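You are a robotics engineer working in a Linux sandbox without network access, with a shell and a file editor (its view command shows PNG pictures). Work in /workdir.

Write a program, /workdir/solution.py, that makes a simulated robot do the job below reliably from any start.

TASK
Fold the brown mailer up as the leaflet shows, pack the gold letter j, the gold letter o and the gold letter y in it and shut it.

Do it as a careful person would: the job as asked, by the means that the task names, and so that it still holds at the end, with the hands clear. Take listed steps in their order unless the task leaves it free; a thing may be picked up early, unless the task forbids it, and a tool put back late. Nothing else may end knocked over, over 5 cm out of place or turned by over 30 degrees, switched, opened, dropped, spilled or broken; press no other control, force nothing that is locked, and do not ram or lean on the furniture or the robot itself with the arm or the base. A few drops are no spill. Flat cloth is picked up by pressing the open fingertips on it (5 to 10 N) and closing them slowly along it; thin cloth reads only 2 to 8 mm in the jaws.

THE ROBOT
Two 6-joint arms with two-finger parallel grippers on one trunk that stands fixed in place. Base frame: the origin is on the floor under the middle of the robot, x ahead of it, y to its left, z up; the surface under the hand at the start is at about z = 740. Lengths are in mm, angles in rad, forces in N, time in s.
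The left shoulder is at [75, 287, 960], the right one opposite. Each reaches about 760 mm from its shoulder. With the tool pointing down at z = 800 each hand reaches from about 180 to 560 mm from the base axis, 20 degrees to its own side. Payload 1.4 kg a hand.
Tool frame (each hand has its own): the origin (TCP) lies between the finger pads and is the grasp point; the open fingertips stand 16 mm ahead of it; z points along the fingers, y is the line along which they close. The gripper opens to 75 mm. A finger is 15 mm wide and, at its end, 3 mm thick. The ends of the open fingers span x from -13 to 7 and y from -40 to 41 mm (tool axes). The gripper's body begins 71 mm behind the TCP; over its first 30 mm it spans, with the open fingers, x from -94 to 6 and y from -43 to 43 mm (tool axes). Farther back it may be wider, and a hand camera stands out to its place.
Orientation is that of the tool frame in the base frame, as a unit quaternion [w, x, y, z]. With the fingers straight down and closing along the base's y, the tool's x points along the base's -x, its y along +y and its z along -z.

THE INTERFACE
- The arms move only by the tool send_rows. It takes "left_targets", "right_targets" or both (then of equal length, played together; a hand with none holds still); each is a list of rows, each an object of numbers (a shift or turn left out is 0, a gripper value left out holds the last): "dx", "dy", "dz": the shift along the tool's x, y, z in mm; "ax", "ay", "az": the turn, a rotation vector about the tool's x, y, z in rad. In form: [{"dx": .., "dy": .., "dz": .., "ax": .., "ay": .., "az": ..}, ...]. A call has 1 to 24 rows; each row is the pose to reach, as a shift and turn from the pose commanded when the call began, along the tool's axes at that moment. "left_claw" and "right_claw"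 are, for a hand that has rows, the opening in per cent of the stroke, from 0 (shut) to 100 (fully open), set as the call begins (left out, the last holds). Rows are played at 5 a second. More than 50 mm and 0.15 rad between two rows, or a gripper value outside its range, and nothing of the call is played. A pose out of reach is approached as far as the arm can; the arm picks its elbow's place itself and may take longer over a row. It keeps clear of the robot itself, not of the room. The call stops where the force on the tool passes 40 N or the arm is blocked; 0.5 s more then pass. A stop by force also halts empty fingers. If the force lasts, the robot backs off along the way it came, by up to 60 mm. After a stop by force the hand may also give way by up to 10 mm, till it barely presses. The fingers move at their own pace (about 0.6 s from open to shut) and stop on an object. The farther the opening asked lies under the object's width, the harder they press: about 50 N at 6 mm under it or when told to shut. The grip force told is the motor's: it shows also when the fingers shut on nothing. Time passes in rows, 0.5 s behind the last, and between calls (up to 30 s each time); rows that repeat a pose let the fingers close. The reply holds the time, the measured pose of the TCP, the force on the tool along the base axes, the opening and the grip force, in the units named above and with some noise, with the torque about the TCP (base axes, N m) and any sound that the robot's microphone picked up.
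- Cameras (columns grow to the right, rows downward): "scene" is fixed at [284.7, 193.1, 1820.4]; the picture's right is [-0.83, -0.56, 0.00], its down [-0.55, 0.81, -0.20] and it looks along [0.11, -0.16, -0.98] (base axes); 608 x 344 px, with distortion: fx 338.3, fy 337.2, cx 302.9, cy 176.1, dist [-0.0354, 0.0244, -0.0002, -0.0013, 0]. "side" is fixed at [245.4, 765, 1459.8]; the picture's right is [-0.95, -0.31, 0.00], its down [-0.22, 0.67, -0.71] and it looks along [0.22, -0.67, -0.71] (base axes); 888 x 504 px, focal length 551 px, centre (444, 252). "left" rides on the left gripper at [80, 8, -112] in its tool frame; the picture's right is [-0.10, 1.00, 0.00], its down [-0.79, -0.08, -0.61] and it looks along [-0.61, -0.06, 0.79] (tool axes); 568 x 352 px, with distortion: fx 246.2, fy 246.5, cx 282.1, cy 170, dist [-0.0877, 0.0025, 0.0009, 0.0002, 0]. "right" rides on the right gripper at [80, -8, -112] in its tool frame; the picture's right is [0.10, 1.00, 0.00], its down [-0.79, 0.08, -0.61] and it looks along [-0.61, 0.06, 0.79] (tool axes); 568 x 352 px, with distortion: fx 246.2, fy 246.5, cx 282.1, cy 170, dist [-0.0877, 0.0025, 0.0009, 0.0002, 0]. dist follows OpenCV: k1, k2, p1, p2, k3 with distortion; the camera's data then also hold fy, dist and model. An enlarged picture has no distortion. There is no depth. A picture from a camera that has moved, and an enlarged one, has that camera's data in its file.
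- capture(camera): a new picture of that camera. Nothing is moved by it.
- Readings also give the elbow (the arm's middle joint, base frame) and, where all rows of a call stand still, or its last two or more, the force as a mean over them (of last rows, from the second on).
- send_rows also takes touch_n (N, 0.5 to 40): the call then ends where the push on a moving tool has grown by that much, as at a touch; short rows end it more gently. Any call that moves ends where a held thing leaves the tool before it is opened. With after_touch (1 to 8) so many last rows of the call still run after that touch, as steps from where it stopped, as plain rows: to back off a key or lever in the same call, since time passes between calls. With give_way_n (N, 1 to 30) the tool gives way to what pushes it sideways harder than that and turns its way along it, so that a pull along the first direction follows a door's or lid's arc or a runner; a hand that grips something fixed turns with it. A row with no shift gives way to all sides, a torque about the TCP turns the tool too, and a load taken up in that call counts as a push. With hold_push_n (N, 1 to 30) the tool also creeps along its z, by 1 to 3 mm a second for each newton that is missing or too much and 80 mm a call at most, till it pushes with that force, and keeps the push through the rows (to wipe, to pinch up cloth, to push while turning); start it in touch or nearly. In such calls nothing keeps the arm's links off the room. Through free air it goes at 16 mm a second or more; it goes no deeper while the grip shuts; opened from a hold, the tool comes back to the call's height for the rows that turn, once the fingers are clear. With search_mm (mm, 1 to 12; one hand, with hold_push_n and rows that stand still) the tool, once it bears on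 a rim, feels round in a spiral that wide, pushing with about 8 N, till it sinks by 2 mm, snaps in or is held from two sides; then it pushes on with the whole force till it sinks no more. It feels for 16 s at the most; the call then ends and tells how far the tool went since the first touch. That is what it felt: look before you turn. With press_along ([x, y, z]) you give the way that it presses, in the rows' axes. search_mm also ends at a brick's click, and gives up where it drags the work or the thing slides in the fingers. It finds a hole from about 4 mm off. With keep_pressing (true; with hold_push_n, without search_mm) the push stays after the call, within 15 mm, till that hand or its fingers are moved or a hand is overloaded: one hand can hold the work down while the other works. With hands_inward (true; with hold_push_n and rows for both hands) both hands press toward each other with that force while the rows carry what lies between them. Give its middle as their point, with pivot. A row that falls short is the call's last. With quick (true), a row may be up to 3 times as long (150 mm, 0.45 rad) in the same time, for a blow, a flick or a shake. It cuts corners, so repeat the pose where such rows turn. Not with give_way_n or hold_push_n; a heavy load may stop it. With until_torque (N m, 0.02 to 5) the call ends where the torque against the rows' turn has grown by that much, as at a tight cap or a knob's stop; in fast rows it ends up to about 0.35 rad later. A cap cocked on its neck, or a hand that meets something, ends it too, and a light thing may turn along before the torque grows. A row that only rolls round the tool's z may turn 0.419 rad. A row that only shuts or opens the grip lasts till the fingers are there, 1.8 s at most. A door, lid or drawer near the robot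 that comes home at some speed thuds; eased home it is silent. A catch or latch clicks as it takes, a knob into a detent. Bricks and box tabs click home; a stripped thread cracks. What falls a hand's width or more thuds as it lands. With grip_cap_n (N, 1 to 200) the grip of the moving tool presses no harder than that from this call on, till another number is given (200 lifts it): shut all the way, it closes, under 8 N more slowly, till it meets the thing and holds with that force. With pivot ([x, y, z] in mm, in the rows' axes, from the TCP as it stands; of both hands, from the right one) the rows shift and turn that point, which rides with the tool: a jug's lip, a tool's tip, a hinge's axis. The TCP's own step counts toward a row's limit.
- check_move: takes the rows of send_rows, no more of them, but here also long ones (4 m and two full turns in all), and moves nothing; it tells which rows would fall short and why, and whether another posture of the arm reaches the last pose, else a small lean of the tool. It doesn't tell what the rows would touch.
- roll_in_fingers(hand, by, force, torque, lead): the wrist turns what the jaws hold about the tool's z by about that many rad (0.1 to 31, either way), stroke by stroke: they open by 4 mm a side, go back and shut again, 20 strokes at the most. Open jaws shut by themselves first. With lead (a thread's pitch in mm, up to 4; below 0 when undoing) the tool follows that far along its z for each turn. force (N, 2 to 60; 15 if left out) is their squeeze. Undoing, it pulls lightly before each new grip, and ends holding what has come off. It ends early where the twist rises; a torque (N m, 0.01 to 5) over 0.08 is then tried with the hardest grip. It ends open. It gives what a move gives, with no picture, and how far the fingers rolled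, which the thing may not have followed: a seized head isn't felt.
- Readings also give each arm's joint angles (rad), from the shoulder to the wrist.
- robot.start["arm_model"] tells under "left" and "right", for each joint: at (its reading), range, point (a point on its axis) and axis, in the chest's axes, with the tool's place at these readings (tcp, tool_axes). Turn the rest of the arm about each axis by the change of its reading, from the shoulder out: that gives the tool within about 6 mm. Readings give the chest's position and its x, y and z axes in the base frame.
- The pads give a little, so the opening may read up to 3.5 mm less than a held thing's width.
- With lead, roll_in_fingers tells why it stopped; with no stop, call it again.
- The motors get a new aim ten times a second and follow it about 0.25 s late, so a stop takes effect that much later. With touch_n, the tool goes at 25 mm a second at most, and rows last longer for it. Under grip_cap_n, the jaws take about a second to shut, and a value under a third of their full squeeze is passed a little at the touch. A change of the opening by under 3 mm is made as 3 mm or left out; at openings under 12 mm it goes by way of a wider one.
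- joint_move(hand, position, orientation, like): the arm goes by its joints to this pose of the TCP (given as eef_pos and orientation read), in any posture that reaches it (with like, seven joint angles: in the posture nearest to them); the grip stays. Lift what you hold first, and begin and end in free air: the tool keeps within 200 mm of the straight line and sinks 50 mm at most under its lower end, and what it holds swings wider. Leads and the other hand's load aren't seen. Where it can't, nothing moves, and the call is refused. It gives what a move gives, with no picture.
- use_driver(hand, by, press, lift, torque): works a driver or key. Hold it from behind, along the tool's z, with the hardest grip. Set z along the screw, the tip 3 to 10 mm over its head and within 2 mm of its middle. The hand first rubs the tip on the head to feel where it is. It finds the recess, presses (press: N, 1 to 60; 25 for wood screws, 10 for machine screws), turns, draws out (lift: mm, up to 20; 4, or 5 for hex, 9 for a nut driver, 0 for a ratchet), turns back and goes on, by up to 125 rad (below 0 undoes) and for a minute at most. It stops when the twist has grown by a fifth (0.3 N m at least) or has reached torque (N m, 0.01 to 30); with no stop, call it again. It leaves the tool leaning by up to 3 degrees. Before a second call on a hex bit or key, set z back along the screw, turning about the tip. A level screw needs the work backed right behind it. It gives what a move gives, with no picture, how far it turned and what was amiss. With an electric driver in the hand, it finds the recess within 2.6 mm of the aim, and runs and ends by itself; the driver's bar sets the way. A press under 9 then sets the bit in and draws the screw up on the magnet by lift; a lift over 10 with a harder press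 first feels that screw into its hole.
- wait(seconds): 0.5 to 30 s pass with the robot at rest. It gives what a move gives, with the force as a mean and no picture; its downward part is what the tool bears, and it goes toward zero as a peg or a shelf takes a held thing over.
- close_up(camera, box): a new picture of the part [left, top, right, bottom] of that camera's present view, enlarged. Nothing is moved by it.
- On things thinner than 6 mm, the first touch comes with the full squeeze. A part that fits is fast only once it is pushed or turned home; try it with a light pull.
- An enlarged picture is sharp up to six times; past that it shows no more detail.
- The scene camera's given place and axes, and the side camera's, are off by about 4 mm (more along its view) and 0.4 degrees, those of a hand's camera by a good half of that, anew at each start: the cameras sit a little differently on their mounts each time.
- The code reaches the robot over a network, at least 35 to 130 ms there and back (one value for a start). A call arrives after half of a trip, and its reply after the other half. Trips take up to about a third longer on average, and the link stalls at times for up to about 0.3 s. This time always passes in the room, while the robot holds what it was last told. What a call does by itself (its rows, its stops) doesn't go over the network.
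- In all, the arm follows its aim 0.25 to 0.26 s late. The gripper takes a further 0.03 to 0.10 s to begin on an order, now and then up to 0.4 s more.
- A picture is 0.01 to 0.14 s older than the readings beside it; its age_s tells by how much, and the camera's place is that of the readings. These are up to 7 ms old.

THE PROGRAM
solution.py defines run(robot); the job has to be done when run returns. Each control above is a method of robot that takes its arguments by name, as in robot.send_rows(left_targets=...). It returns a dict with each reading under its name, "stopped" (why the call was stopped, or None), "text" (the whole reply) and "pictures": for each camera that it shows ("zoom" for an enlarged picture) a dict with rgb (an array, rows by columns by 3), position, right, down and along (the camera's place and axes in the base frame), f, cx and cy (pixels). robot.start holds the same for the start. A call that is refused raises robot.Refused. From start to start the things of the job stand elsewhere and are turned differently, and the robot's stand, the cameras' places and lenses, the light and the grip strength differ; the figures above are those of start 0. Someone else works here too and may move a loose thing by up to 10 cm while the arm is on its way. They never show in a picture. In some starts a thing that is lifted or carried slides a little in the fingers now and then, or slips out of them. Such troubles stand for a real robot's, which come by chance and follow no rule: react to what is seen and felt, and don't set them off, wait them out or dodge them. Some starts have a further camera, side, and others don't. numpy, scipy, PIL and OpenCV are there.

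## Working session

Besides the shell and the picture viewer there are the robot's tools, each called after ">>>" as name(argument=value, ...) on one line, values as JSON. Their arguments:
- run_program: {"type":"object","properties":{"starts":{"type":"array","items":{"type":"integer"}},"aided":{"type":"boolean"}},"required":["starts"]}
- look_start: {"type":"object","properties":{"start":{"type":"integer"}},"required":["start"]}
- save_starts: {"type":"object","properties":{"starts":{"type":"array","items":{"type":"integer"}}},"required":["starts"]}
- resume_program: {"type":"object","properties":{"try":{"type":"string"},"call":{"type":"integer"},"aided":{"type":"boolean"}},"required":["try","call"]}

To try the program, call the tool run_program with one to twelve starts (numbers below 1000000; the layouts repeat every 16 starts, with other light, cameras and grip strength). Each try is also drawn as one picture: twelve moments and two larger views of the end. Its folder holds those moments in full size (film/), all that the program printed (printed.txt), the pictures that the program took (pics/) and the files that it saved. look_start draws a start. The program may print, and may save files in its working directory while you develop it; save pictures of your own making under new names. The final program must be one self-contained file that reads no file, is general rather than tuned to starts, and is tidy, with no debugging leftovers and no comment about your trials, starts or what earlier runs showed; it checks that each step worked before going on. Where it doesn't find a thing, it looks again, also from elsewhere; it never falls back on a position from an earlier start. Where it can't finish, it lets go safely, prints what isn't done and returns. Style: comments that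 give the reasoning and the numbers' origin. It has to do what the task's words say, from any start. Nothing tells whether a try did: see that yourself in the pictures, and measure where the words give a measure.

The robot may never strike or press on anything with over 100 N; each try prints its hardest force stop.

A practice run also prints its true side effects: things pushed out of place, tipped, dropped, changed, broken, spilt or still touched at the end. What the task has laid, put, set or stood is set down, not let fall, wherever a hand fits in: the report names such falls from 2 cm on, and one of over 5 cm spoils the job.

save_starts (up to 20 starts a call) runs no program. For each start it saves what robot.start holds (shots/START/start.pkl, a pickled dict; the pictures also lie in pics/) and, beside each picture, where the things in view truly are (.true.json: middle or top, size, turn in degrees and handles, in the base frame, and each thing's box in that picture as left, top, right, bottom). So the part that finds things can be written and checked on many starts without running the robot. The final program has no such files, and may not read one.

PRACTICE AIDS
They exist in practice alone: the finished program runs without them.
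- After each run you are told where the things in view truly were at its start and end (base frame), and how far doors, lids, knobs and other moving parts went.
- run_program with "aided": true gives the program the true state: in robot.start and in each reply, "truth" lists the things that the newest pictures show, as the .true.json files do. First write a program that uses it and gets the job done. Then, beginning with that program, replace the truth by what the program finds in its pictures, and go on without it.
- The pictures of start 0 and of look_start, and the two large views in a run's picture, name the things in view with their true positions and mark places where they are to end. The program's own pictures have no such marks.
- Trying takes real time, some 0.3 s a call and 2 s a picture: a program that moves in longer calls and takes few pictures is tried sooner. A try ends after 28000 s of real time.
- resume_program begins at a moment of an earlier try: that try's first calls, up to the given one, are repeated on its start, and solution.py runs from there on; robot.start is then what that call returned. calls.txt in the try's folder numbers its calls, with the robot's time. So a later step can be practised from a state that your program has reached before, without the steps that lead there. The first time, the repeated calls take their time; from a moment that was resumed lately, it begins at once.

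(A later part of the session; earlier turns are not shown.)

```bash
cd /workdir/dev && cat k8_fold.py
```

```text
from k7_look import *  # DEV

# --------------------------------------------------------------------------
# The folds.  Paths follow the panels' arcs about their creases, so their
# figures are crease angles and distances from a crease.  A crease yields at
# about 0.2 N m, which is 4 N at 50 mm.  Fingers hold on card with a friction
# of 0.8; the mailer weighs 1 N and slides unless a hand holds it.  Card reads
# 2.3 mm in the jaws, a double side wall 8.5 mm.  Where several leans or banks
# are listed, they are in the order of preference, and reach decides.
# --------------------------------------------------------------------------


class Folding(Looking):
    """The hands' work on the card."""

    def hold_down(self, arm, point, banks=(40, 25, 10)):
        """Shut fingers pin the blank with 12 N, twice what the other hand pushes with.
        The hand is banked toward its own side, out of the other one's way."""
        def plan(choice):
            lean, bank = choice
            tool = tip_at(point, attitude(0, lean, -arm.side * bank), x=5 * np.sign(lean))
            return [up(tool, 70), up(tool, 8), self.bearing(arm, up(tool, 2), 12)]

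        path = plan(self.choose(arm, [(lean, bank) for bank in banks for lean in (10, 22, 34, 0, -12, 44)], plan))
        self.approach(arm, path[0], jaws=0)
        self.go(arm, path[1:])
        self.note("hold")  # DEV

    def straddle(self, name):
        """Lift a panel that lies flat, since no fingertip gets under one.  One fingertip, the foot, stands on the
        card short of the crease; the other is closed against the panel's end, which then rises with it by friction
        as the hand turns about the foot.  From 45 degrees the panel settles near 20, with its end 20 mm up."""
        arm, side = self.left, name[1]
        u, length, turn = {"back ear": (90, EAR_END - EAR_V, 45), "front ear": (-82, EAR_END - EAR_V, 45),
                           "inner": (-20 if side == 1 else 0, SIDE_END - INNER_V, 48)}[name[0]]
        end, opening = abs(PANELS[name][1][1]) + length, min(length + 12, 75)
        foot = np.array([u, side * (end - opening), CARD])

        def plan(lean, deeper=0.5, inward=4.0):
            """The foot bears 20 N, so that the 7.5 N of the jaws do not drag it along.  The arm adds some newtons
            toward the panel's end, or its own friction would take most of the jaws' force away from there."""
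            axes = attitude(0, lean, -side * np.degrees((CARD + deeper) / opening))
            tool = tip_at([u, side * end, -deeper], axes, x=6 * np.sign(lean), y=side * opening / 2)
            near = [shifted(tool, [0, side * out, z]) for out, z in ((12, 70), (12, 8), (12, -1), (-3, -1))]
            # The first degrees go slowly: the jaws take up their slack once the table no longer drags on the finger.
            turns = [(a, 20) for a in (0, 1, 2, 3, 4.5, 7, 15, 25, 35, turn)] + [(0.6 * turn, 7)]
            return near + [self.bearing(arm, hinge(foot, side * U, a * DEG) @ shifted(tool, -side * V), newtons, foot,
                                        -side * inward / 20 * V) for a, newtons in turns]

        lean = self.choose(arm, (15, 22, 30, 38, 8, 0, -8), plan)
        for deeper, inward in ((0.5, 4), (1.5, 6), (-0.3, 6)):      # the fingertip's height is known to about 1 mm
            path = plan(lean, deeper, inward)
            self.approach(arm, path[0], jaws=opening)
            self.reach(arm, path[1:4], 50)
            self.note("tips", name)  # DEV
            self.go(arm, path[4], 40)
            self.note("tips", name)  # DEV
            self.go(arm, path[4], jaws=0, grip_cap_n=7.5, rest=1)
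            self.note("tips", name)  # DEV
            self.go(arm, path[5:-1], 70)
            self.note("raised", name)  # DEV
            lifted = arm.width > 0.6 * length      # jaws that lose the panel's end close up
            self.go(arm, path[-1] if lifted else up(self.where(arm), 10))
            self.go(arm, self.aimed(arm), jaws=75, grip_cap_n=FULL_GRIP, rest=1)
            self.go(arm, [up(self.where(arm), 8), up(self.where(arm), 30)])
            if lifted:
                self.travel(arm, up(path[0], 15))
                self.angles[name] = 20
                return
        raise Setback("a panel's end slips from the finger")

    def fold_ear(self, arm, name):
        """The shut fingers scoop a lifted ear up and push it right over, 45 mm from its crease.  It gets to about
        170 degrees, the soft arm being 10 behind, and so springs back to a right angle.  The fingers lead it
        back, because an ear that snaps free overshoots and stays too low."""
        side = name[1]
        u = 88 if name[0] == "back ear" else -84

        def plan(choice):
            lean, bank, end_bank = choice

            def finger(angle, radius, below, up_finger=0):
                axes = attitude(0, lean, -side * np.interp(angle, (60, 130), (bank, end_bank)))
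                point = apply(crease_turn(name, angle), [u, side * (EAR_V + radius), CARD / 2 - below])
                return tip_at(point + up_finger * axes[:, 2], axes)

            scoop = [finger(a, EAR_END - EAR_V, 0, 12) for a in (18, 27, 36, 45, 55)]
            beside = shifted(scoop[0], [0, side * 18, 0])
            return ([up(beside, 70), beside] + scoop
                    + [finger(a, 45, 4.5) for a in (75, 100, 120, 140, 160, 172, 183, 160, 135, 110, 85, 70)]
                    + [up(finger(70, 52, 4.5), 50)])

        path = plan(self.choose(arm, [(lean, *banks) for banks in ((22, 0), (12, -10), (40, 40))
                                      for lean in (15, 25, 35, 5, -5)], plan))
        self.approach(arm, path[0], jaws=0)
        self.go(arm, path[1:7], 70)
        self.note("scooped", name)  # DEV
        self.go(arm, path[7:14], 80, rest=1)
        self.note("over", name)  # DEV
        self.go(arm, path[14:], 100)
        self.angles[name] = 89
        self.note("free", name)  # DEV

    def ear_grip(self, name, wall_angle, lean, reach=(44, 48)):
        """The pose with the jaws on a standing ear, so far along its wall and up the ear."""
        wall = PANELS[name][0]
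        u = WALL_U + reach[0]
        point = apply(crease_turn(wall, wall_angle), [u if wall == "back" else -u, name[1] * EAR_V, reach[1]])
        return pose(point, attitude(0, lean))

    def slide(self, arm, tool, goal):
        """Carry the mailer over the table, gripped at tool, until its frame is at goal."""
        start = self.box
        self.hands.move(arm, [between(start, goal, k) @ tool for k in np.linspace(0, 1, 6)[1:]], 70, rest=1)
        self.box = goal

    def pinch(self, arm, tool, above):
        """Take an upright panel by its faces.  At 40 N it does not swivel under a crease's moment."""
        self.approach(arm, above, jaws=34)
        self.go(arm, tool, 100)
        self.go(arm, tool, jaws=0, grip_cap_n=40, rest=1)
        self.note("pinch")  # DEV
        expect(arm.width > 1, "the fingers missed the card")

    def let_go(self, arm, height=75):
        """The hand is commanded to where it is, or the soft arm would spring on as the jaws open."""
        self.go(arm, self.where(arm), jaws=30, grip_cap_n=FULL_GRIP)
        self.lift_off(arm, height)

    def raise_wall(self, wall, enough, most):
        """Pinch the wall's left ear and turn the hand with it about the crease.  The wrist has 50 to 60 degrees
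        for that; each stroke leaves the wall higher, and the one that gets it to enough degrees keeps hold of it."""
        arm, way = self.left, 1 if wall == "back" else -1

        def turned(grip, start, end):
            """The crease's spring would lift the floor off the table, so the hand also bears down."""
            return [self.bearing(arm, crease_turn(wall, a - start) @ grip, np.interp(a, (15, 50), (0, 4)),
                                 np.array([way * WALL_U, EAR_V, 0])) for a in np.linspace(start, end, 6)]

        def last_lean(angle):
            """As far as the hand can lean at a stroke's end and stay clear of the table and the other panels."""
            return np.interp(angle, (50, 90), (48, 56) if wall == "back" else (-44, -26))

        for _ in range(8):
            start = min(self.angles.get(wall, 0), most - 16)

            def plan(choice):
                lean, turn = choice
                grip = self.ear_grip((wall + " ear", 1), start, lean, (54, 34))
                above = pose(grip[:3, 3] + [0, 0, 50], attitude(0, lean + 8 * way))
                return [above] + [crease_turn(wall, a) @ grip for a in np.linspace(0, turn, 4)]

            choices = [(last_lean(start + turn) - way * (turn + spare), turn)      # the longest stroke first
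                       for turn in np.arange(min(most - start, 72), 15, -3) for spare in (0, 4, 8, 12)]
            lean, turn = self.choose(arm, choices, plan, 0.05)
            above, grip, *_, high = plan((lean, turn))
            self.pinch(arm, grip, above)
            self.go(arm, turned(grip, start, start + turn)[1:], 60, rest=1)
            expect(arm.width > 1, "the ear slipped from the fingers")
            top = self.angles[wall] = start + turn
            self.note("wall %d+%d lean %d" % (start, turn, lean), "box", wall, "lid", (wall + " ear", 1))  # DEV
            self.look(wall)
            self.note("  seen %.0f" % self.angles[wall])  # DEV
            if self.angles[wall] < top - 6:      # more than the picture's error: the ear has turned in the fingers
                top = self.angles[wall]
            self.angles[wall] = top
            if top >= enough:
                return
            rest = self.angles[wall] = rest_angle(top) - (7 if wall == "back" else 1)      # the lid weighs on the back
            self.go(arm, [crease_turn(wall, a - top) @ high for a in np.linspace(top, rest, 5)[1:]], 70)
            self.let_go(arm, 50)
        raise Setback(f"the {wall} wall could not be raised")

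    def flap_point(self, side, angles, along, below):
        """A point beside a side flap whose three creases are at angles: so far along the inner wall from its
        crease, and so far below the card's mid-plane."""
        place = panel_poses(dict(zip(flap(side), angles)))["inner", side]
        return apply(place, [0, side * (INNER_V + along), CARD / 2 - below])

    def raise_flap(self, arm, peak):
        """Get under the lifted end of the arm's own side flap, push the outer wall up to peak, and lead it back.
        Pushed there, rim and inner wall bend by about 8 and 33 degrees.  Banked by 42 degrees, the hand stays
        outside the flap; its lowest corner keeps 5 mm off the table, where it would jam."""
        side = arm.side
        start, rest = self.angles.get(("outer", side), 0), rest_angle(peak) - 2

        def plan(lean):
            def finger(angles, along, below, up_finger=0):
                axes = attitude(0, lean, -side * 42)
                return tip_at(self.flap_point(side, angles, along, below) + up_finger * axes[:, 2], axes)

            scoop = [finger(np.add(a, (start, 0, 0)), 70, 0, 14)
                     for a in ((0, 0, 15), (3, 1, 20), (10, 4, 24), (20, 8, 28))]
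            beside = shifted(scoop[0], [0, side * 28, 0])
            push = [finger((a, 8, 33), 55, 4.5) for a in np.linspace(start + 35, peak, 4)]
            back = [finger(a, 52, 4.5) for a in ((peak - 20, 10, 28), (rest + 3, 4, 22), (rest - 8, 0, 18))]
            return [up(beside, 70), beside] + scoop + push + back + [shifted(back[-1], [0, side * 45, 20]),
                                                                     shifted(back[-1], [0, side * 45, 80])]

        path = plan(self.choose(arm, (10, 20, 30, 0), plan))
        self.approach(arm, path[0], jaws=0)
        self.go(arm, path[1:6], 70)
        self.note("scooped", *[(n, side) for n in ("outer", "rim", "inner")])  # DEV
        self.go(arm, path[6:10], 90)
        self.note("flap up", "box", *[(n, side) for n in ("outer", "rim", "inner")])  # DEV
        self.go(arm, path[10:], 120)
        self.angles.update(zip(flap(side), (rest, 1, 22)))
        self.note("free", *[(n, side) for n in ("outer", "rim", "inner")])  # DEV

    def prop_walls(self):
        """The left hand raises front and back in turn, and the right hand takes each over: its fingers' slanted
        edges lie level across the top edges of the two right ears and press them down, which holds the walls up.
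        It takes 12 N to keep the front's spring from sliding the mailer away under them, and 20 N for both."""
        holder, helper = self.right, self.left
        axes = attitude(-90, -38)          # the slanted edges are level
        edge = np.array([-27, 0, -1])      # their middle, in tool axes

        def finger(angle, tilt, newtons):
            """One finger across the front ear's far corner; tilt keeps the other one out of the back ear's way."""
            spot = apply(crease_turn("front", angle), [-WALL_U - 70.9, -EAR_V, 29])
            tool = hinge(spot, V, -tilt * DEG) @ pose(spot - axes @ (edge + [0, -33.5, 0]), axes)
            return self.bearing(holder, tool, newtons, spot + [0 if tilt else 33, 0, 0], 0.15 * U if tilt else 0 * U)

        def check_hold(tilt):
            """Without an ear under it, the pressing hand sinks by 30 mm or more."""
            expect(gap(self.where(holder), finger(90, tilt, 0), 0) < 18, "a wall has slipped from under the finger")

        self.raise_wall("front", 85, 92)
        angle = self.angles["front"]
        self.travel(holder, up(finger(angle, 10, 0), 45), jaws=62)
        self.go(holder, [up(finger(angle, 10, 0), 10), finger(angle, 10, 4), finger(90, 10, 12)], 50, rest=1)
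        self.note("front held", "box", "front", ("front ear", -1))  # DEV
        self.let_go(helper, 50)
        self.go(holder, finger(92, 10, 12), 40, rest=1)
        self.angles["front"] = 90
        self.note("front up %.0f" % gap(self.where(holder), finger(90, 10, 0), 0), "box", "front", ("front ear", -1))  # DEV
        check_hold(10)
        self.raise_wall("back", 85, 89)      # past 90 degrees, the lid's wing stands in the side flap's way
        self.go(holder, shifted(finger(92, 0, 18), -2 * U), 30, rest=1)
        for _ in range(3):
            for _ in range(2):      # the hand settles on both ears alike when it is commanded from where it has got to
                here = self.where(holder)
                self.go(holder, self.bearing(holder, here, 20, apply(here, edge) - 3 * U), 30, rest=1)
            self.note("both held %.0f" % gap(self.where(holder), finger(90, 0, 0), 0), "box", "front", "back", ("front ear", -1), ("back ear", -1))  # DEV
            self.let_go(helper, 100)
            self.go(helper, shifted(self.where(helper), [0, 150, 15]), 150)
            self.note("helper off", "box", "front", "back", "lid", ("front ear", 1), ("back ear", 1))  # DEV
            check_hold(0)
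            self.look("back", "front")
            self.note("  seen %.0f %.0f" % (self.angles["front"], self.angles["back"]))  # DEV
< truncated 21 characters >in(("front", "back"), key=self.angles.get)
            if self.angles[lower] > 78:      # else the ear would stand higher than the rim that is to cover it
                return
            self.raise_wall(lower, 85, 89)
        raise Setback("the walls do not stay up")

    def wall_grip(self, side):
        """The pose with the jaws deep over a side wall, leaning so that the hand keeps off the upright lid."""
        return tip_at([-18, side * 95, 22], attitude(0, 16))

    def roll_flap(self, arm):
        """One fingertip raises the outer wall and then wipes the rest of the flap over its top.  Rim and inner wall
        yield at nearly the same moment, to about 7 N at 25 mm.  Nearer, the fingertip catches in a crease;
        farther off, or sliding toward the creases, it bends the inner wall's alone.  So it goes in a widening spiral
        about the wall's top, and each step starts from where the last one has got to."""
        side, rest = arm.side, self.angles["outer", arm.side]
        top = np.array([-22, side * SIDE_V, 76.5])

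        def finger(spot, opening, bank, lean=16):
            return tip_at(spot, attitude(0, lean, -side * bank), y=-side * (opening / 2 + 1.5))

        def on_flap(angles, along, *hand):
            return finger(self.flap_point(side, angles, along, 1.5) + top[0] * U, *hand)

        def plan(lean):
            """In under the flap as far as the outer wall, 16 mm short of the inner wall's crease, and up with it."""
            bank = min(62 - 0.4 * rest, 54)
            under = [on_flap((rest + a, 1, 21), along, 6, bank, lean)
                     for a, along in ((max(-18, 4 - rest), 78), (max(-8, 7 - rest), 52), (3, 20), (9, -8))]
            rise = [on_flap((a, 0, 0), -16, 6, np.interp(a, (45, 88), (bank, 28)), np.interp(a, (56, 75), (lean, 16)))
                    for a in np.linspace(rest + 14, 90, 5)]
            return [shifted(under[0], [0, side * 22, z]) for z in (100, 0)] + under + rise

        path = plan(self.choose(arm, (16, 8, 2), plan, 0.1))
        self.approach(arm, path[0], jaws=6)
        self.go(arm, path[1:], 80)
        self.note("up", "box", *flap(side))  # DEV
        expect(gap(self.where(arm), path[-1], 0) < 20, "the flap does not come up")
        self.angles.update(zip(flap(side), (90, 45, 45)))
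        # The jaws open to 44 mm, so that the roll ends with one finger on either side of the double wall.
        self.go(arm, [on_flap((90, 1, 21), -6, 44, 26)] * 3 + [on_flap((88, 0, 20), 22, 44, 24)], 50, jaws=44, rest=1)
        slack, angle = np.zeros(3), 0
        for _ in range(16):
            tip = (apply(self.where(arm), [0, -side * 23.5, FINGERTIP]) - top) * [0, -side, 1]
            radius, reached = np.linalg.norm(tip), np.degrees(np.arctan2(tip[1], tip[2]))
            self.note(" r %.1f phi %.0f" % (radius, reached), *flap(side))  # DEV
            if angle > 132:      # from the vertical: the inner wall now hangs between the fingers
                return
            angle = np.clip(reached + np.interp(radius, (16, 22), (6, 25)), 5, 138)
            turn = rx(side * angle * DEG)
            spot = top + turn @ [0, 0, np.clip(radius + 2.5, 25, 26 + angle / 10)]
            bank = np.interp(angle, (24, 57, 97, 138), (24, 20, 20, 14))
            newtons = np.interp(angle, (5, 24, 57, 97, 138), (1, 3, 6, 6, 4))
            force = newtons * turn @ [0, -side, 0.45]      # the outward part makes up for the finger's friction
            slack = self.follow(arm, [(finger(spot, 44, bank), force, spot, None)], slack=slack)
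        raise Setback("the flap does not roll over")

    def palm(self, arm, side, height, bank=0, newtons=0):
        """The pose with the jaws over a side wall and the palm so high over its rim, which is 79 mm up.  With
        newtons, the pose to command for that press; the soft arm presses harder on a line that slants away from
        its shoulder, here by about 1 in 4."""
        level = tip_at([17, side * 95, 15.5 + height], attitude(0, 32))
        tool = hinge(np.array([0, side * 95, 48]), U, side * bank * DEG) @ level
        spot = np.array([-32, side * 95, 79])
        slant = (spot - apply(inv(self.box), arm_root(arm.side))) * [1, 1, 0] / 1400
        return self.bearing(arm, tool, newtons, spot, slant)

    def press_rim(self, arm, side, bank, newtons, speed=40, **options):
        with contextlib.suppress(Setback):      # the jolt as the tabs snap in may pass the robot's force limit
            self.go(arm, self.palm(arm, side, -3, bank, newtons), speed, **{"rest": 1, **options})
        self.note("seat b%d N%d j%s" % (bank, newtons, options.get("jaws", "")), side)  # DEV

    def press_home(self, side):
        """The tabs click before they are right home, which takes over 25 N and a little rocking.
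        The left arm, whose shoulder is nearer, can press hardest."""
        for bank in (5, -2, 4):
            self.press_rim(self.left, side, bank, 31)

    def seat_tabs(self, arm):
        """The jaws clamp the double wall, 9 mm thick, which brings the tabs over their slots.  The palm presses on
        the rim, and the banked hand keeps the inner wall's foot in place while the jaws let it slide down.
        Each of the two tabs clicks as it takes."""
        side = arm.side
        self.go(arm, self.palm(arm, side, 7), 60, jaws=40, grip_cap_n=FULL_GRIP, rest=1)
        for newtons in (21, 24, 26, 26):
            self.go(arm, self.palm(arm, side, 6), 40, jaws=14, rest=2)
            expect(gap(self.where(arm), self.palm(arm, side, 6), 0) < 22, "the hand does not get over the wall")
            self.go(arm, self.palm(arm, side, 4), 40, jaws=0, rest=3)
            expect(arm.width > 5, "the wall is not between the fingers")
            self.press_rim(arm, side, 0, 12)
            self.press_rim(arm, side, 14, newtons)
            self.press_rim(arm, side, 14, newtons, jaws=13, rest=2)
            for bank in (9, 5, 2):
                if self.hands.clicks < 2:
                    self.press_rim(arm, side, bank, newtons, 25)
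            self.press_rim(arm, side, 2, newtons, jaws=17, rest=2)
            if self.hands.clicks >= 2:
                return
        raise Setback("the tabs did not click")

    def roll_in(self, arm):
        """Lock the arm's own side wall.  One that already stands only has to be seated."""
        if self.angles["outer", arm.side] < 75:
            self.roll_flap(arm)
        else:
            self.approach(arm, self.palm(arm, arm.side, 90), jaws=40)
        self.keep("roll%d" % arm.side)  # DEV
        self.seat_tabs(arm)
        self.angles.update(dict.fromkeys(flap(arm.side), 90))

    def hold_wall(self, goal):
        """The left hand takes the mailer by its finished wall and slides it to goal."""
        grip = self.wall_grip(1)
        self.approach(self.left, up(grip, 90), jaws=34)
        self.go(self.left, grip, rest=1)
        self.go(self.left, grip, jaws=0, grip_cap_n=40, rest=2)
        self.note("wall held", "box")  # DEV
        expect(5 < self.left.width < 15, "the fingers missed the wall")
        self.look()
        self.slide(self.left, self.where(self.left), goal)

    def leave_wall(self, arm, side):
        """Ease the press before the jaws open, and centre them on the wall, so that they do not lift the mailer."""
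        self.go(arm, self.where(arm), 60)
        self.go(arm, self.where(arm), jaws=26, grip_cap_n=FULL_GRIP, rest=1)
        grip = shifted(self.wall_grip(side), V * (apply(self.where(arm), [0, 0, -20])[1] - side * 95))
        self.go(arm, grip, 50)
        self.go(arm, up(grip, 90), 150)

    def lid_path(self, side):
        """From before the upright lid, past the tuck's side edge, to where the jaws lie on the lid itself,
        15 mm under the tuck's crease."""
        return [tip_at([u, side * v, z], attitude(-side * 90, lean, side * bank))
                for u, v, z, lean, bank in ((5, 128, 215, 42, 12), (WALL_U, 108, 212, 42, 8), (WALL_U, 70, 198, 45, 3),
                                            (WALL_U, 52, 181, 45, 0))]

    def hold_lid(self, arm):
        path = self.lid_path(arm.side)
        self.approach(arm, path[0], jaws=44)
        self.go(arm, path[1:], 120)
        self.go(arm, path[-1], jaws=0, grip_cap_n=40, rest=2)
        self.note("lid held", "box", "lid", "tuck")  # DEV
        expect(arm.width > 1, "the fingers missed the lid")

    def release_lid(self, arm):
        self.go(arm, self.where(arm), 60)
        self.go(arm, self.where(arm), jaws=44, grip_cap_n=FULL_GRIP, rest=1)
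        self.go(arm, self.lid_path(arm.side)[::-1], 150)

    def fold_wing(self, arm):
        """The shut fingers push the wing over to 169 degrees, from where it springs back to a right angle, and
        lead it back.  Its crease takes about 4 N at 46 mm."""
        side = arm.side

        def finger(bank, angle, off=0.0, newtons=0.0):
            """A step for follow, with the fingers' nearest corner so far off the wing's outer face."""
            axes = attitude(0, np.interp(angle, (0, 80, 165), (0, 12, 56)), -side * bank)
            place = panel_poses({"back": 90, ("wing", side): angle})["wing", side]
            normal = -place[:3, 2]
            spot = apply(place, [LID_U + 68, side * (WING_V + 46), -off])
            corner = np.abs(normal @ axes[:, :2]) @ [6.5, 3]      # half the width and thickness of the shut fingers
            return tip_at(spot + normal * corner, axes), -newtons * normal, spot, None

        def plan(bank):
            behind = finger(bank, 0, 14)[0]
            back = [finger(bank, a)[0] for a in (176, 160, 140, 120, 100, 80)]
            return ([shifted(finger(bank, 60)[0], [35, side * 90, 20]), shifted(behind, [0, side * 45, 10]), behind]
                    + back + [shifted(back[-1], [-10, side * 70, 15])])

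        bank = self.choose(arm, (45, 55, 35, 25), plan)
        path = plan(bank)
        self.approach(arm, path[0], jaws=0)
        self.go(arm, path[1:3], 120)
        slack = self.follow(arm, [finger(bank, a, 0, n) for a, n in ((5, 1), (30, 3), (55, 4), (80, 4))], 80)
        self.note("wing 80 %s" % slack.round(), "box", "lid", ("wing", side))  # DEV
        peak = 182 if ("wing", side) in self.angles else 169      # farther for a wing that has stayed short before
        self.follow(arm, [finger(bank, a, 0, 4) for a in (105, 130, 152, peak, peak)], 80, slack)
        self.note("wing over %s" % slack.round(), "box", "lid", ("wing", side))  # DEV
        self.go(arm, path[4:], 100)
        self.angles["wing", side] = 89
        self.note("free", "box", "lid", ("wing", side))  # DEV

    def crease_tuck(self, arm):
        """From holding the lid, take the tuck by its faces, turn it by 102 degrees and lead it back to about 46.
        It is not creased further, because what spring it keeps will hold the lid shut.  The hand bears down on the
        lid meanwhile, so that the crease's moment does not tip the mailer."""
        grip = tip_at([WALL_U, arm.side * 58, 233], attitude(-arm.side * 90, 70))

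        def turned(lid, tuck, newtons):
            place = lid_places(lid, tuck)[1]
            return self.bearing(arm, place @ inv(lid_places(0, 0)[1]) @ grip, newtons, apply(place, [TUCK_U, 0, 0]))

        self.go(arm, self.where(arm), jaws=24, grip_cap_n=FULL_GRIP, rest=1)
        self.go(arm, grip)
        self.go(arm, grip, jaws=0, grip_cap_n=40, rest=2)
        self.angles["tuck"] = 46
        with contextlib.suppress(Setback):      # a tuck that is a few degrees short serves as well
            self.go(arm, [turned(-4 * k, 102 * k, 6) for k in np.linspace(0, 1, 9)], 60, rest=1)
        self.note("tuck", "box", "lid", "tuck")  # DEV
        self.go(arm, [turned(-3, 85, 5), turned(-2, 65, 4), turned(0, 46, 0)], 90, rest=1)
        self.go(arm, self.where(arm), jaws=30, grip_cap_n=FULL_GRIP, rest=1)
        self.go(arm, shifted(self.where(arm), [0, arm.side * 60, 10]), 100)
        self.note("free", "box", "lid", "tuck")  # DEV

    def shut_lid(self, arm):
        """A level push on the lid would slide the mailer away, so all pushes go downward.  The front fingertip
        presses the tuck in to 115 degrees while the lid is still steep.  Then the jaws, astride the ridge between
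        lid and tuck, keep that angle and bring the lid down to 67 degrees, where the tuck's end is inside the
        front wall.  Last, the rear fingertip presses the lid home."""
        def contacts(lid, tuck):
            """Where the fingertips meet the lid and the tuck."""
            on_lid, on_tuck = lid_places(lid, tuck)
            return apply(on_lid, [TUCK_U - 36, 0, 0]), apply(on_tuck, [TUCK_U + 42, 0, 0])

        def finger(spot, front, opening, tilt, newtons, slant):
            """A step for follow, with the front (+1) or the rear (-1) fingertip at a spot.
            It pushes slant degrees off the vertical, toward the lid's hinge."""
            tool = tip_at(spot, attitude(-arm.side * 90, 18, arm.side * tilt), x=7, y=-front * arm.side * opening / 2)
            return tool, newtons * np.array([np.sin(slant * DEG), 0, -np.cos(slant * DEG)]), spot, opening

        def astride(lid):
            rear, front = contacts(lid, 117)
            tilt = np.degrees(np.arctan2(*(rear - front)[[2, 0]]))
            return finger(front, 1, np.linalg.norm(rear - front), tilt, 4, 0)

        start = finger(contacts(0, self.angles["tuck"])[1], 1, 56, 14, 0, 0)[0]
        self.approach(arm, shifted(start, [0, arm.side * 110, 28]), jaws=56)
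        self.go(arm, up(start, 28))
        slack = self.reach(arm, [up(start, 8)], 50)
        tucking = [finger(contacts(lid, tuck)[1], 1, 56, tilt, newtons, slant) for lid, tuck, tilt, newtons, slant in (
            (3, 60, 14, 1.5, 0), (9, 76, 10, 3, 3), (12, 92, 4, 4.5, 10), (12, 106, -3, 5, 14), (12, 115, -9, 5, 16))]
        slack = self.follow(arm, tucking, slack=slack)
        slack = self.follow(arm, [astride(lid) for lid in (13, 24, 36, 48, 57, 63, 67, 67)], slack=slack)
        self.angles.update(lid=67, tuck=105)
        pressing = [finger(contacts(lid, 0)[0], -1, jaws, tilt, newtons, lid - 85) for lid, jaws, tilt, newtons in (
            (68, 49, 25, 4), (70, 70, 6, 5), (78, 70, 0, 6), (86, 70, 0, 7), (90, 70, 0, 14))]
        self.follow(arm, pressing, slack=slack)
        self.angles.update(lid=90, tuck=90)
        self.go(arm, [self.where(arm), up(self.where(arm), 15)], 25)      # slowly, or the lid would bounce up
        self.lift_off(arm, 70)
        self.note("off", "box", "lid", "tuck")  # DEV

    def press_lid(self, arm):
        """For a lid whose tuck is in, but not right down: press near its front edge, a little harder than before."""
        tool = tip_at([-WALL_U + 25, 0, WALL_HEIGHT + CARD], attitude(0, 15))
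        self.approach(arm, up(tool, 70), jaws=40)
        self.go(arm, [up(tool, 25), self.bearing(arm, tool, 18)], 40, rest=2)
        self.go(arm, [self.where(arm), up(self.where(arm), 15)], 25)
        self.lift_off(arm, 70)
```

```bash
cd /workdir/dev && cat k9_job.py
```

```text
from k8_fold import *  # DEV

# --------------------------------------------------------------------------
# The job.
# --------------------------------------------------------------------------

FIRST_EAR = ("back ear", 1)            # the left hand reaches it wherever the blank lies; it then serves as a handle
EARS = (FIRST_EAR, ("back ear", -1), ("front ear", -1), ("front ear", 1))
WINGS = (("wing", 1), ("wing", -1))
SLOTS = (48, 0, -48)                   # the letters' places across the floor, which is 180 mm wide inside

# Places on the table where both arms have the reach and the wrist travel for a step, by the arms' model.
# The mailer is slid from one to the next; all are left of the letters' board and short of the leaflet.
LEFT_WALL_PLACE, RIGHT_WALL_PLACE, PACKING_PLACE = station(388, 190, 22), station(382, 168, 22), station(378, 145, 0)

SOFT_GRIP = 9                          # the letters squash to half their width under 25 N


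class Job(Folding):
    """Each step does what is still missing of its part, so that it can be repeated after a setback."""

    def __init__(self, robot):
        super().__init__(robot)
        self.calibrated, self.ear_place = False, None
        self.letters = {}                  # outside, in the base frame
        self.packed = {}                   # inside, in the mailer's frame
        self.shifts = []                   # the name of a packed letter for each time that it was shifted

    def lying(self, names, least):
        """Those of the panels that are folded by less than least degrees."""
        return [name for name in names if self.angles.get(name, 0) < least]

    def stand(self, names, least):
        """Whether all the panels are seen folded that far.
        From above a flat ear looks much like a steep one, so a panel never lifted is not measured."""
        self.survey(*[name for name in names if name in self.angles])
        return not self.lying(names, least)

    def locate(self):
        """The blank on the table is the measure for everything: the scene camera and both arms are fitted to it."""
        for arm in (self.right, self.left):
            self.hands.jump(arm, parking_place(arm))
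        self.scene_error = np.eye(4)
        fit = self.find_mailer(spread=IN_SCENE, turns=range(-180, 180, 5))
        self.settle(fit)
        self.scene_error = self.box @ inv(fit.box)
        for arm in (self.left, self.right):
            if not any(self.calibrate(arm) for _ in range(3)):
                raise Unfinished(f"the {arm.hand} hand's camera does not make out the blank")
        self.calibrated = True

    def carry_by_ear(self, goal):
        """Slide the blank to within 16 mm of goal, which the places' reach allows for."""
        for _ in range(3):
            if gap(self.box, goal) > 16:
                grip = self.ear_grip(FIRST_EAR, self.angles.get("back", 0), 15)
                self.park(self.right)
                self.pinch(self.left, grip, up(grip, 70))
                self.slide(self.left, grip, goal)
                self.let_go(self.left)
                self.look()

    def stand_first_ear(self):
        self.hold_down(self.right, [0, -235, CARD])      # the right flap's end, nearest to that arm
        self.straddle(FIRST_EAR)
        self.fold_ear(self.left, FIRST_EAR)
        self.lift_off(self.right)

    def stand_ears(self):
        """Lift the ends of the side flaps and the ears while all round them is flat; then each hand folds the ears
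        on its side.  An ear that is up by 35 degrees can be scooped without lifting it again."""
        left, right = self.left, self.right
        if self.ear_place is None:      # 15 mm to the left keeps the turning blank off what lies to its right
            self.ear_place = station(np.clip(self.box[0, 3], 372, 405), max(self.box[1, 3] + 15, 200), 0)
        self.carry_by_ear(self.ear_place)
        ears = self.lying(EARS, 65)
        for name in self.lying([("inner", 1), ("inner", -1)], 5) + self.lying(ears, 35):
            self.straddle(name)
        for arm, spot, banks in ((left, [0, -140, CARD], (22, 10)), (right, [-20, 60, CARD], (40, 25, 10))):
            own, other = [ear for ear in ears[::-1] if ear[1] == arm.side], self.hands.other(arm)
            if own:
                self.park(arm)
                self.hold_down(other, spot, banks)
                for ear in own:
                    self.fold_ear(arm, ear)
                self.lift_off(other)

    def crease_flaps(self):
        """The left flap is left at 45 degrees, ready to be rolled in.  The right one is left at 20: high enough to
        pass over the letters' board, and low enough for the right hand to get at the ears."""
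        self.carry_by_ear(self.ear_place)
        for arm, peak in ((self.left, 92), (self.right, 56)):
            other = self.hands.other(arm)
            if self.angles.get(("outer", arm.side), 0) < 0.3 * (peak - 25):
                if ("outer", arm.side) in self.angles:      # the finger missed the flap's end before
                    self.straddle(("inner", arm.side))
                self.park(arm)
                self.hold_down(other, [-10, -20 * arm.side, CARD], (25, 12))
                self.raise_flap(arm, peak)
                self.lift_off(other)

    def flaps_creased(self):
        """Under half of the intended angle means that the finger has missed the flap."""
        self.survey(("outer", 1), ("outer", -1))
        return self.angles["outer", 1] > 20 and self.angles["outer", -1] > 8

    def build_left_wall(self):
        if self.angles["outer", 1] < 75:
            # The beam that carries the arms bounds the left hand's press on the rim, by the motors' readings.
            press = self.palm(self.left, 1, -3, -2, 31)
            places = [shifted(LEFT_WALL_PLACE, [x, 0, 0]) for x in range(0, 26, 5)]
            self.carry_by_ear(next((place for place in places if self.left.margin(place @ press) > 0), places[-1]))
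            self.prop_walls()
        self.roll_in(self.left)
        self.press_home(1)
        self.leave_wall(self.left, 1)
        self.lift_off(self.right, 100)

    def build_right_wall(self):
        """The left wall now keeps front and back up, and the left hand holds the mailer by it."""
        self.hold_wall(RIGHT_WALL_PLACE)
        self.roll_in(self.right)
        self.leave_wall(self.right, -1)
        self.park(self.right)
        self.look()
        self.slide(self.left, self.where(self.left), PACKING_PLACE)
        self.leave_wall(self.left, 1)
        self.approach(self.left, self.palm(self.left, -1, 90), jaws=34)
        self.go(self.left, self.palm(self.left, -1, 7), rest=1)
        self.go(self.left, self.palm(self.left, -1, 0), 30, jaws=17, rest=1)
        self.press_home(-1)
        self.leave_wall(self.left, -1)

    def wall_stands(self, side):
        """Seated tabs click; and a flap that is not held springs open, which shows from above.
        The ears let front and back lean out by 3 or 4 degrees under one rim, and by 1 or 2 under both."""
        ends = ("back", "front")
        if self.hands.clicks >= 2:
            self.angles.update(dict.fromkeys((*flap(side), *EARS), 90))
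            self.angles.update(dict.fromkeys(ends, 87 if side == 1 else 88.5))
            self.survey(("outer", side))
            self.hands.clicks = 0
            if self.angles["outer", side] > 75:
                self.angles["outer", side] = 90
                self.locked.update(flap(side), () if side == 1 else (*ends, *EARS))
                return True
        self.angles.update(zip(flap(side), (45, 5, 22)))      # as a flap rests that has sprung open
        self.survey(*ends * (side == 1), *flap(side)[::2])
        if self.angles["outer", side] > 75:      # rolled in, it stands on its tabs beside their slots
            self.angles.update(zip(flap(side), (90, 70, 110)))
        return False

    def bring_back(self):
        """Slide the box by its front wall to where the lid is in reach, if it has got away from there."""
        if gap(self.box, PACKING_PLACE) > 24:
            def plan(choice):
                grip = tip_at([-WALL_U, 30, 50], attitude(*choice))
                return [grip, up(grip, 70), inv(self.box) @ PACKING_PLACE @ grip]

            grip, above, _ = plan(self.choose(self.left, [(-90, 20), (-90, 35), (-90, 5), (90, -15)], plan))
            self.park(self.right)
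            self.pinch(self.left, grip, above)
            self.slide(self.left, grip, PACKING_PLACE)
            self.let_go(self.left)
            self.survey()

    def plan_packing(self, name, slot, packed):
        """The best way to bring a letter to a slot beside the strokes in packed, among the four best narrow and
        wide grips of each hand: (cost, grip, tool when the letter is set down, the letter's pose then)."""
        letter, later = self.letters[name], list(LETTERS)[list(LETTERS).index(name) + 1:]
        others = [other.points() for other in self.letters.values() if other.name in later]
        best = (np.inf,)
        for arm in (self.right, self.left):      # the left hand is asked only if the right one has a poor way or none
            grips = pick_choices(arm, letter, self.box, others) if best[0] > 10 else []
            for grip in [g for g in grips if g.width < 25][:4] + [g for g in grips if g.width >= 25][:4]:
                if grip.cost < best[0]:
                    price, *placing = place_choice(letter, grip, self.box, slot, packed)
                    best = min(best, (grip.cost + price, grip, *placing), key=lambda plan: plan[0])
        return best

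    def share_slots(self, names):
        """A slot for each letter, such that they are easiest to set down one after the other."""
        def total(slots):
            packed, costs = [other.points() for other in self.packed.values()], []
            for name, slot in zip(names, slots):
                cost, *plan = self.plan_packing(name, slot, packed)
                costs.append(min(cost, 50))
                packed += [self.letters[name].points(plan[-1])] if plan else []
            self.note("slots %s %s" % (slots, np.round(costs, 1)))  # DEV
            return sum(costs)

        free = sorted(SLOTS, key=lambda v: -min((abs(v - p.place[1, 3]) for p in self.packed.values()), default=0))
        return min(itertools.permutations(free[:len(names)]), key=total)

    def pack_letters(self):
        self.bring_back()
        for letter in self.strays():
            self.shift_letter(letter)
        names = [name for name in LETTERS if name not in self.packed]
        self.letters = self.find_letters(names)
        expect(all(name in self.letters for name in names), "a letter is not to be seen")
        for name, slot in zip(names, self.share_slots(names)):
            if name != names[0]:      # the one before may have turned in the fingers
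                self.see_packed()
            cost, *plan = self.plan_packing(name, slot, [other.points() for other in self.packed.values()])
            expect(np.isfinite(cost), f"no hand can take the letter {name}")
            self.note("plan %s %.1f slot %d w%d lean %d" % (name, cost, slot, plan[0].width, plan[0].lean), arm=plan[0].arm)  # DEV
            self.note("  at %s wall %.0f axis %s" % (np.r_[plan[2][:2, 3], heading_of(plan[2])].round(), wall_clearance(apply(plan[1], hand_points(plan[0].width + 10))), (plan[1][:2, 2] * 57).round()))  # DEV
            self.pack(self.letters[name], *plan)

    def pack(self, letter, grip, down, lying):
        """Pick a letter up, by the hand's own camera, and set it down on the floor with the tool at down.
        It is carried 100 mm up, over the 78 mm walls."""
        arm = grip.arm

        def check_grip():
            expect(arm.width > 3, f"the letter {letter.name} is not in the fingers")

        self.park(self.hands.other(arm))
        self.travel(arm, inv(self.box) @ backed_off(letter.place @ grip.take, 95), min(grip.width + 22, 75))
        seen = self.see_letter(arm, letter)
        expect(seen.score > 0.6 and gap(seen.place, letter.place, 40) < 28, f"the letter {letter.name} has been moved")
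        take = seen.place @ grip.take
        self.reach(arm, [inv(self.box) @ backed_off(take, distance) for distance in (70, 30, 8, 0)])
        self.go(arm, self.aimed(arm), jaws=0, grip_cap_n=SOFT_GRIP, rest=6)      # capped jaws take over a second
        self.note("grip " + letter.name)  # DEV
        check_grip()
        load = letter.points(inv(pad_at(grip.frame, grip.lean))) * 1.25      # the centre line, grown by a stroke
        try:
            self.go(arm, inv(self.box) @ up(take, 30), 60)
            check_grip()
            for _ in range(3):      # till the hand is over the mailer as that lies now
                self.travel(arm, up(down, 100), load=load, speed=170)
                check_grip()
                if self.look() < 10:
                    break
            self.reach(arm, [up(down, height) for height in (90, 24, 6, -1)])
        except Setback:
            if arm.width > 3:      # back to where it lay, so that letting go does not drop it
                self.travel(arm, inv(self.box) @ up(take, 30), load=load, speed=120)
                self.go(arm, inv(self.box) @ take, 60)
            raise
        self.note("down " + letter.name)  # DEV
        check_grip()
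        self.go(arm, self.aimed(arm), jaws=grip.width + 10, grip_cap_n=FULL_GRIP, rest=1)
        self.go(arm, [backed_off(self.where(arm), 20), up(down, 100)], 120)
        self.packed[letter.name] = Letter(letter.name, letter.line, lying)

    def strays(self):
        """Packed letters in the way of wings or tuck.  After two goes one stays: the lid may shut all the same."""
        return [letter for letter in self.packed.values()
                if np.abs(way_clear(letter)).max() > 7 and self.shifts.count(letter.name) < 2]

    def shift_letter(self, letter):
        """Slide a letter over the floor by one stroke, if a hand can get at it with 6 mm to spare."""
        self.shifts.append(letter.name)
        packed, opening = [other.points() for other in self.packed.values()], 2 * STROKE + 9
        choices = [(room, tool, arm) for arm in (self.left, self.right)
                   for room, tool in stroke_choices(arm, letter, self.box, packed, opening) if room > 6]
        if not choices:
            return
        _, grip, arm = max(choices, key=lambda choice: choice[0])
        self.park(self.hands.other(arm))
        self.approach(arm, up(grip, 100), jaws=opening)
        self.reach(arm, [up(grip, height) for height in (90, 24, 16, 0)])
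        self.go(arm, self.aimed(arm), jaws=0, grip_cap_n=SOFT_GRIP, rest=6)
        self.note("shift grip %s" % way_clear(letter).round())  # DEV
        self.reach(arm, [shifted(grip, way_clear(letter) + [0, 0, 1])] * 2, 30)
        self.go(arm, self.aimed(arm), jaws=opening - 4, grip_cap_n=FULL_GRIP, rest=1)
        self.go(arm, [up(self.where(arm), 20), up(self.where(arm), 100)])
        letter.place = shifted(letter.place, way_clear(letter))

    def see_packed(self):
        """Note where the letters in the mailer lie.  Gives how many are made out."""
        inside = self.look_inside()
        self.packed.update({name: Letter(name, seen.line, inv(self.box) @ seen.place) for name, seen in inside.items()})
        return len(inside)

    def letters_packed(self):
        """A letter that was set down inside, but is not made out there, must at least not be seen outside."""
        self.survey()
        if self.see_packed() < len(LETTERS):
            for name in self.find_letters([]):
                self.packed.pop(name, None)
        return len(self.packed) == len(LETTERS) and not self.strays()

    def fold_wings(self):
        """Each hand folds its own wing, while the other holds the lid and bears down on it, lest the mailer tip."""
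        self.bring_back()
        for arm in (self.right, self.left):
            other = self.hands.other(arm)
            if self.lying([("wing", arm.side)], 83):
                self.hold_lid(other)
                self.go(other, self.bearing(other, self.lid_path(other.side)[-1], 6), 60)
                self.fold_wing(arm)
                self.park(arm)
                self.release_lid(other)
                self.park(other)

    def wings_folded(self):
        """At under 83 degrees a wing would land on the rim.  The scene camera sees the wings edge on, so the left
        hand's camera looks at them from before the lid."""
        self.survey()
        self.angles.update(self.seen_angles(self.left, tip_at([-40, 0, 250], attitude(0, 18)), WINGS, 120))
        return not self.lying(WINGS, 83)

    def fold_tuck(self):
        self.bring_back()
        self.hold_lid(self.right)
        self.crease_tuck(self.right)

    def close_lid(self):
        if self.angles.get("lid", 0) > 70:      # the tuck is already inside the front wall
            self.press_lid(self.left)
        else:
            self.bring_back()
            self.shut_lid(self.left)

    def lid_shut(self):
        """Only the tuck's friction inside the front wall keeps the lid down against its crease's spring, so a lid
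        that stays within 3 degrees of level, or 6 mm at its edge, is tucked in.  From above a lid that stands ajar
        looks shut; from low beside the mailer it shows against the table.  Brown furniture behind the mailer can
        make a shut lid look ajar, but not the other way round: then the other hand looks too."""
        self.survey("lid", "tuck")
        self.angles["tuck"] = 90
        angles = []
        for arm, tool in ((self.left, pose([-10, 190, 112], attitude(-90, 32))),
                          (self.right, pose([-20, -180, 140], attitude(75, 22)))):
            if max(angles, default=0) < 87:
                angles.append(self.seen_angles(arm, tool, ["lid"], 92)["lid"])
        self.angles["lid"] = max(angles)
        return self.angles["lid"] >= 87

    def steps(self):
        """What is to be done, how, and the check that it has been.  An ear at 65 degrees or more is turned the rest
        of the way by the side wall; a tuck at 25 or more leans far enough to be pressed on from above."""
        return [
            ("finding the mailer", self.locate, lambda: self.calibrated),
            ("creasing the first ear", self.stand_first_ear, lambda: self.stand([FIRST_EAR], 65)),
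            ("creasing the other ears", self.stand_ears, lambda: self.stand(EARS, 65)),
            ("creasing the side flaps", self.crease_flaps, self.flaps_creased),
            ("raising front and back and locking the left wall", self.build_left_wall, lambda: self.wall_stands(1)),
            ("locking the right wall", self.build_right_wall, lambda: self.wall_stands(-1)),
            ("packing the letters", self.pack_letters, self.letters_packed),
            ("folding the lid's wings in", self.fold_wings, self.wings_folded),
            ("folding the tuck flap", self.fold_tuck, lambda: self.stand(["tuck"], 25)),
            ("shutting the lid", self.close_lid, self.lid_shut),
        ]

    def attempt(self, what, action, check):
        """Act and check till the check holds.  It is also made after a setback, to learn what has been done."""
        for _ in range(5):
            for part in (action, check):
                try:
                    if part():
                        return
                except (Setback, self.robot.Refused) as setback:
                    print(f"Setback in {what}: {setback}.")
                    self.retreat()
        raise Unfinished(f"{what} did not work in five attempts")


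def run(robot):
    job = Job(robot)
    steps = job.steps()
    try:
        while steps:
            job.attempt(*steps[0])
            steps.pop(0)
    except Exception as trouble:      # whatever it is, the hands must not be left pressing on the card
        with contextlib.suppress(Setback, robot.Refused):
            job.retreat()
        print(f"Stopped: {trouble}.  Not done: {'; '.join(step[0] for step in steps)}.")
    else:
        print("The mailer is folded up, holds the three letters and is shut.")
```

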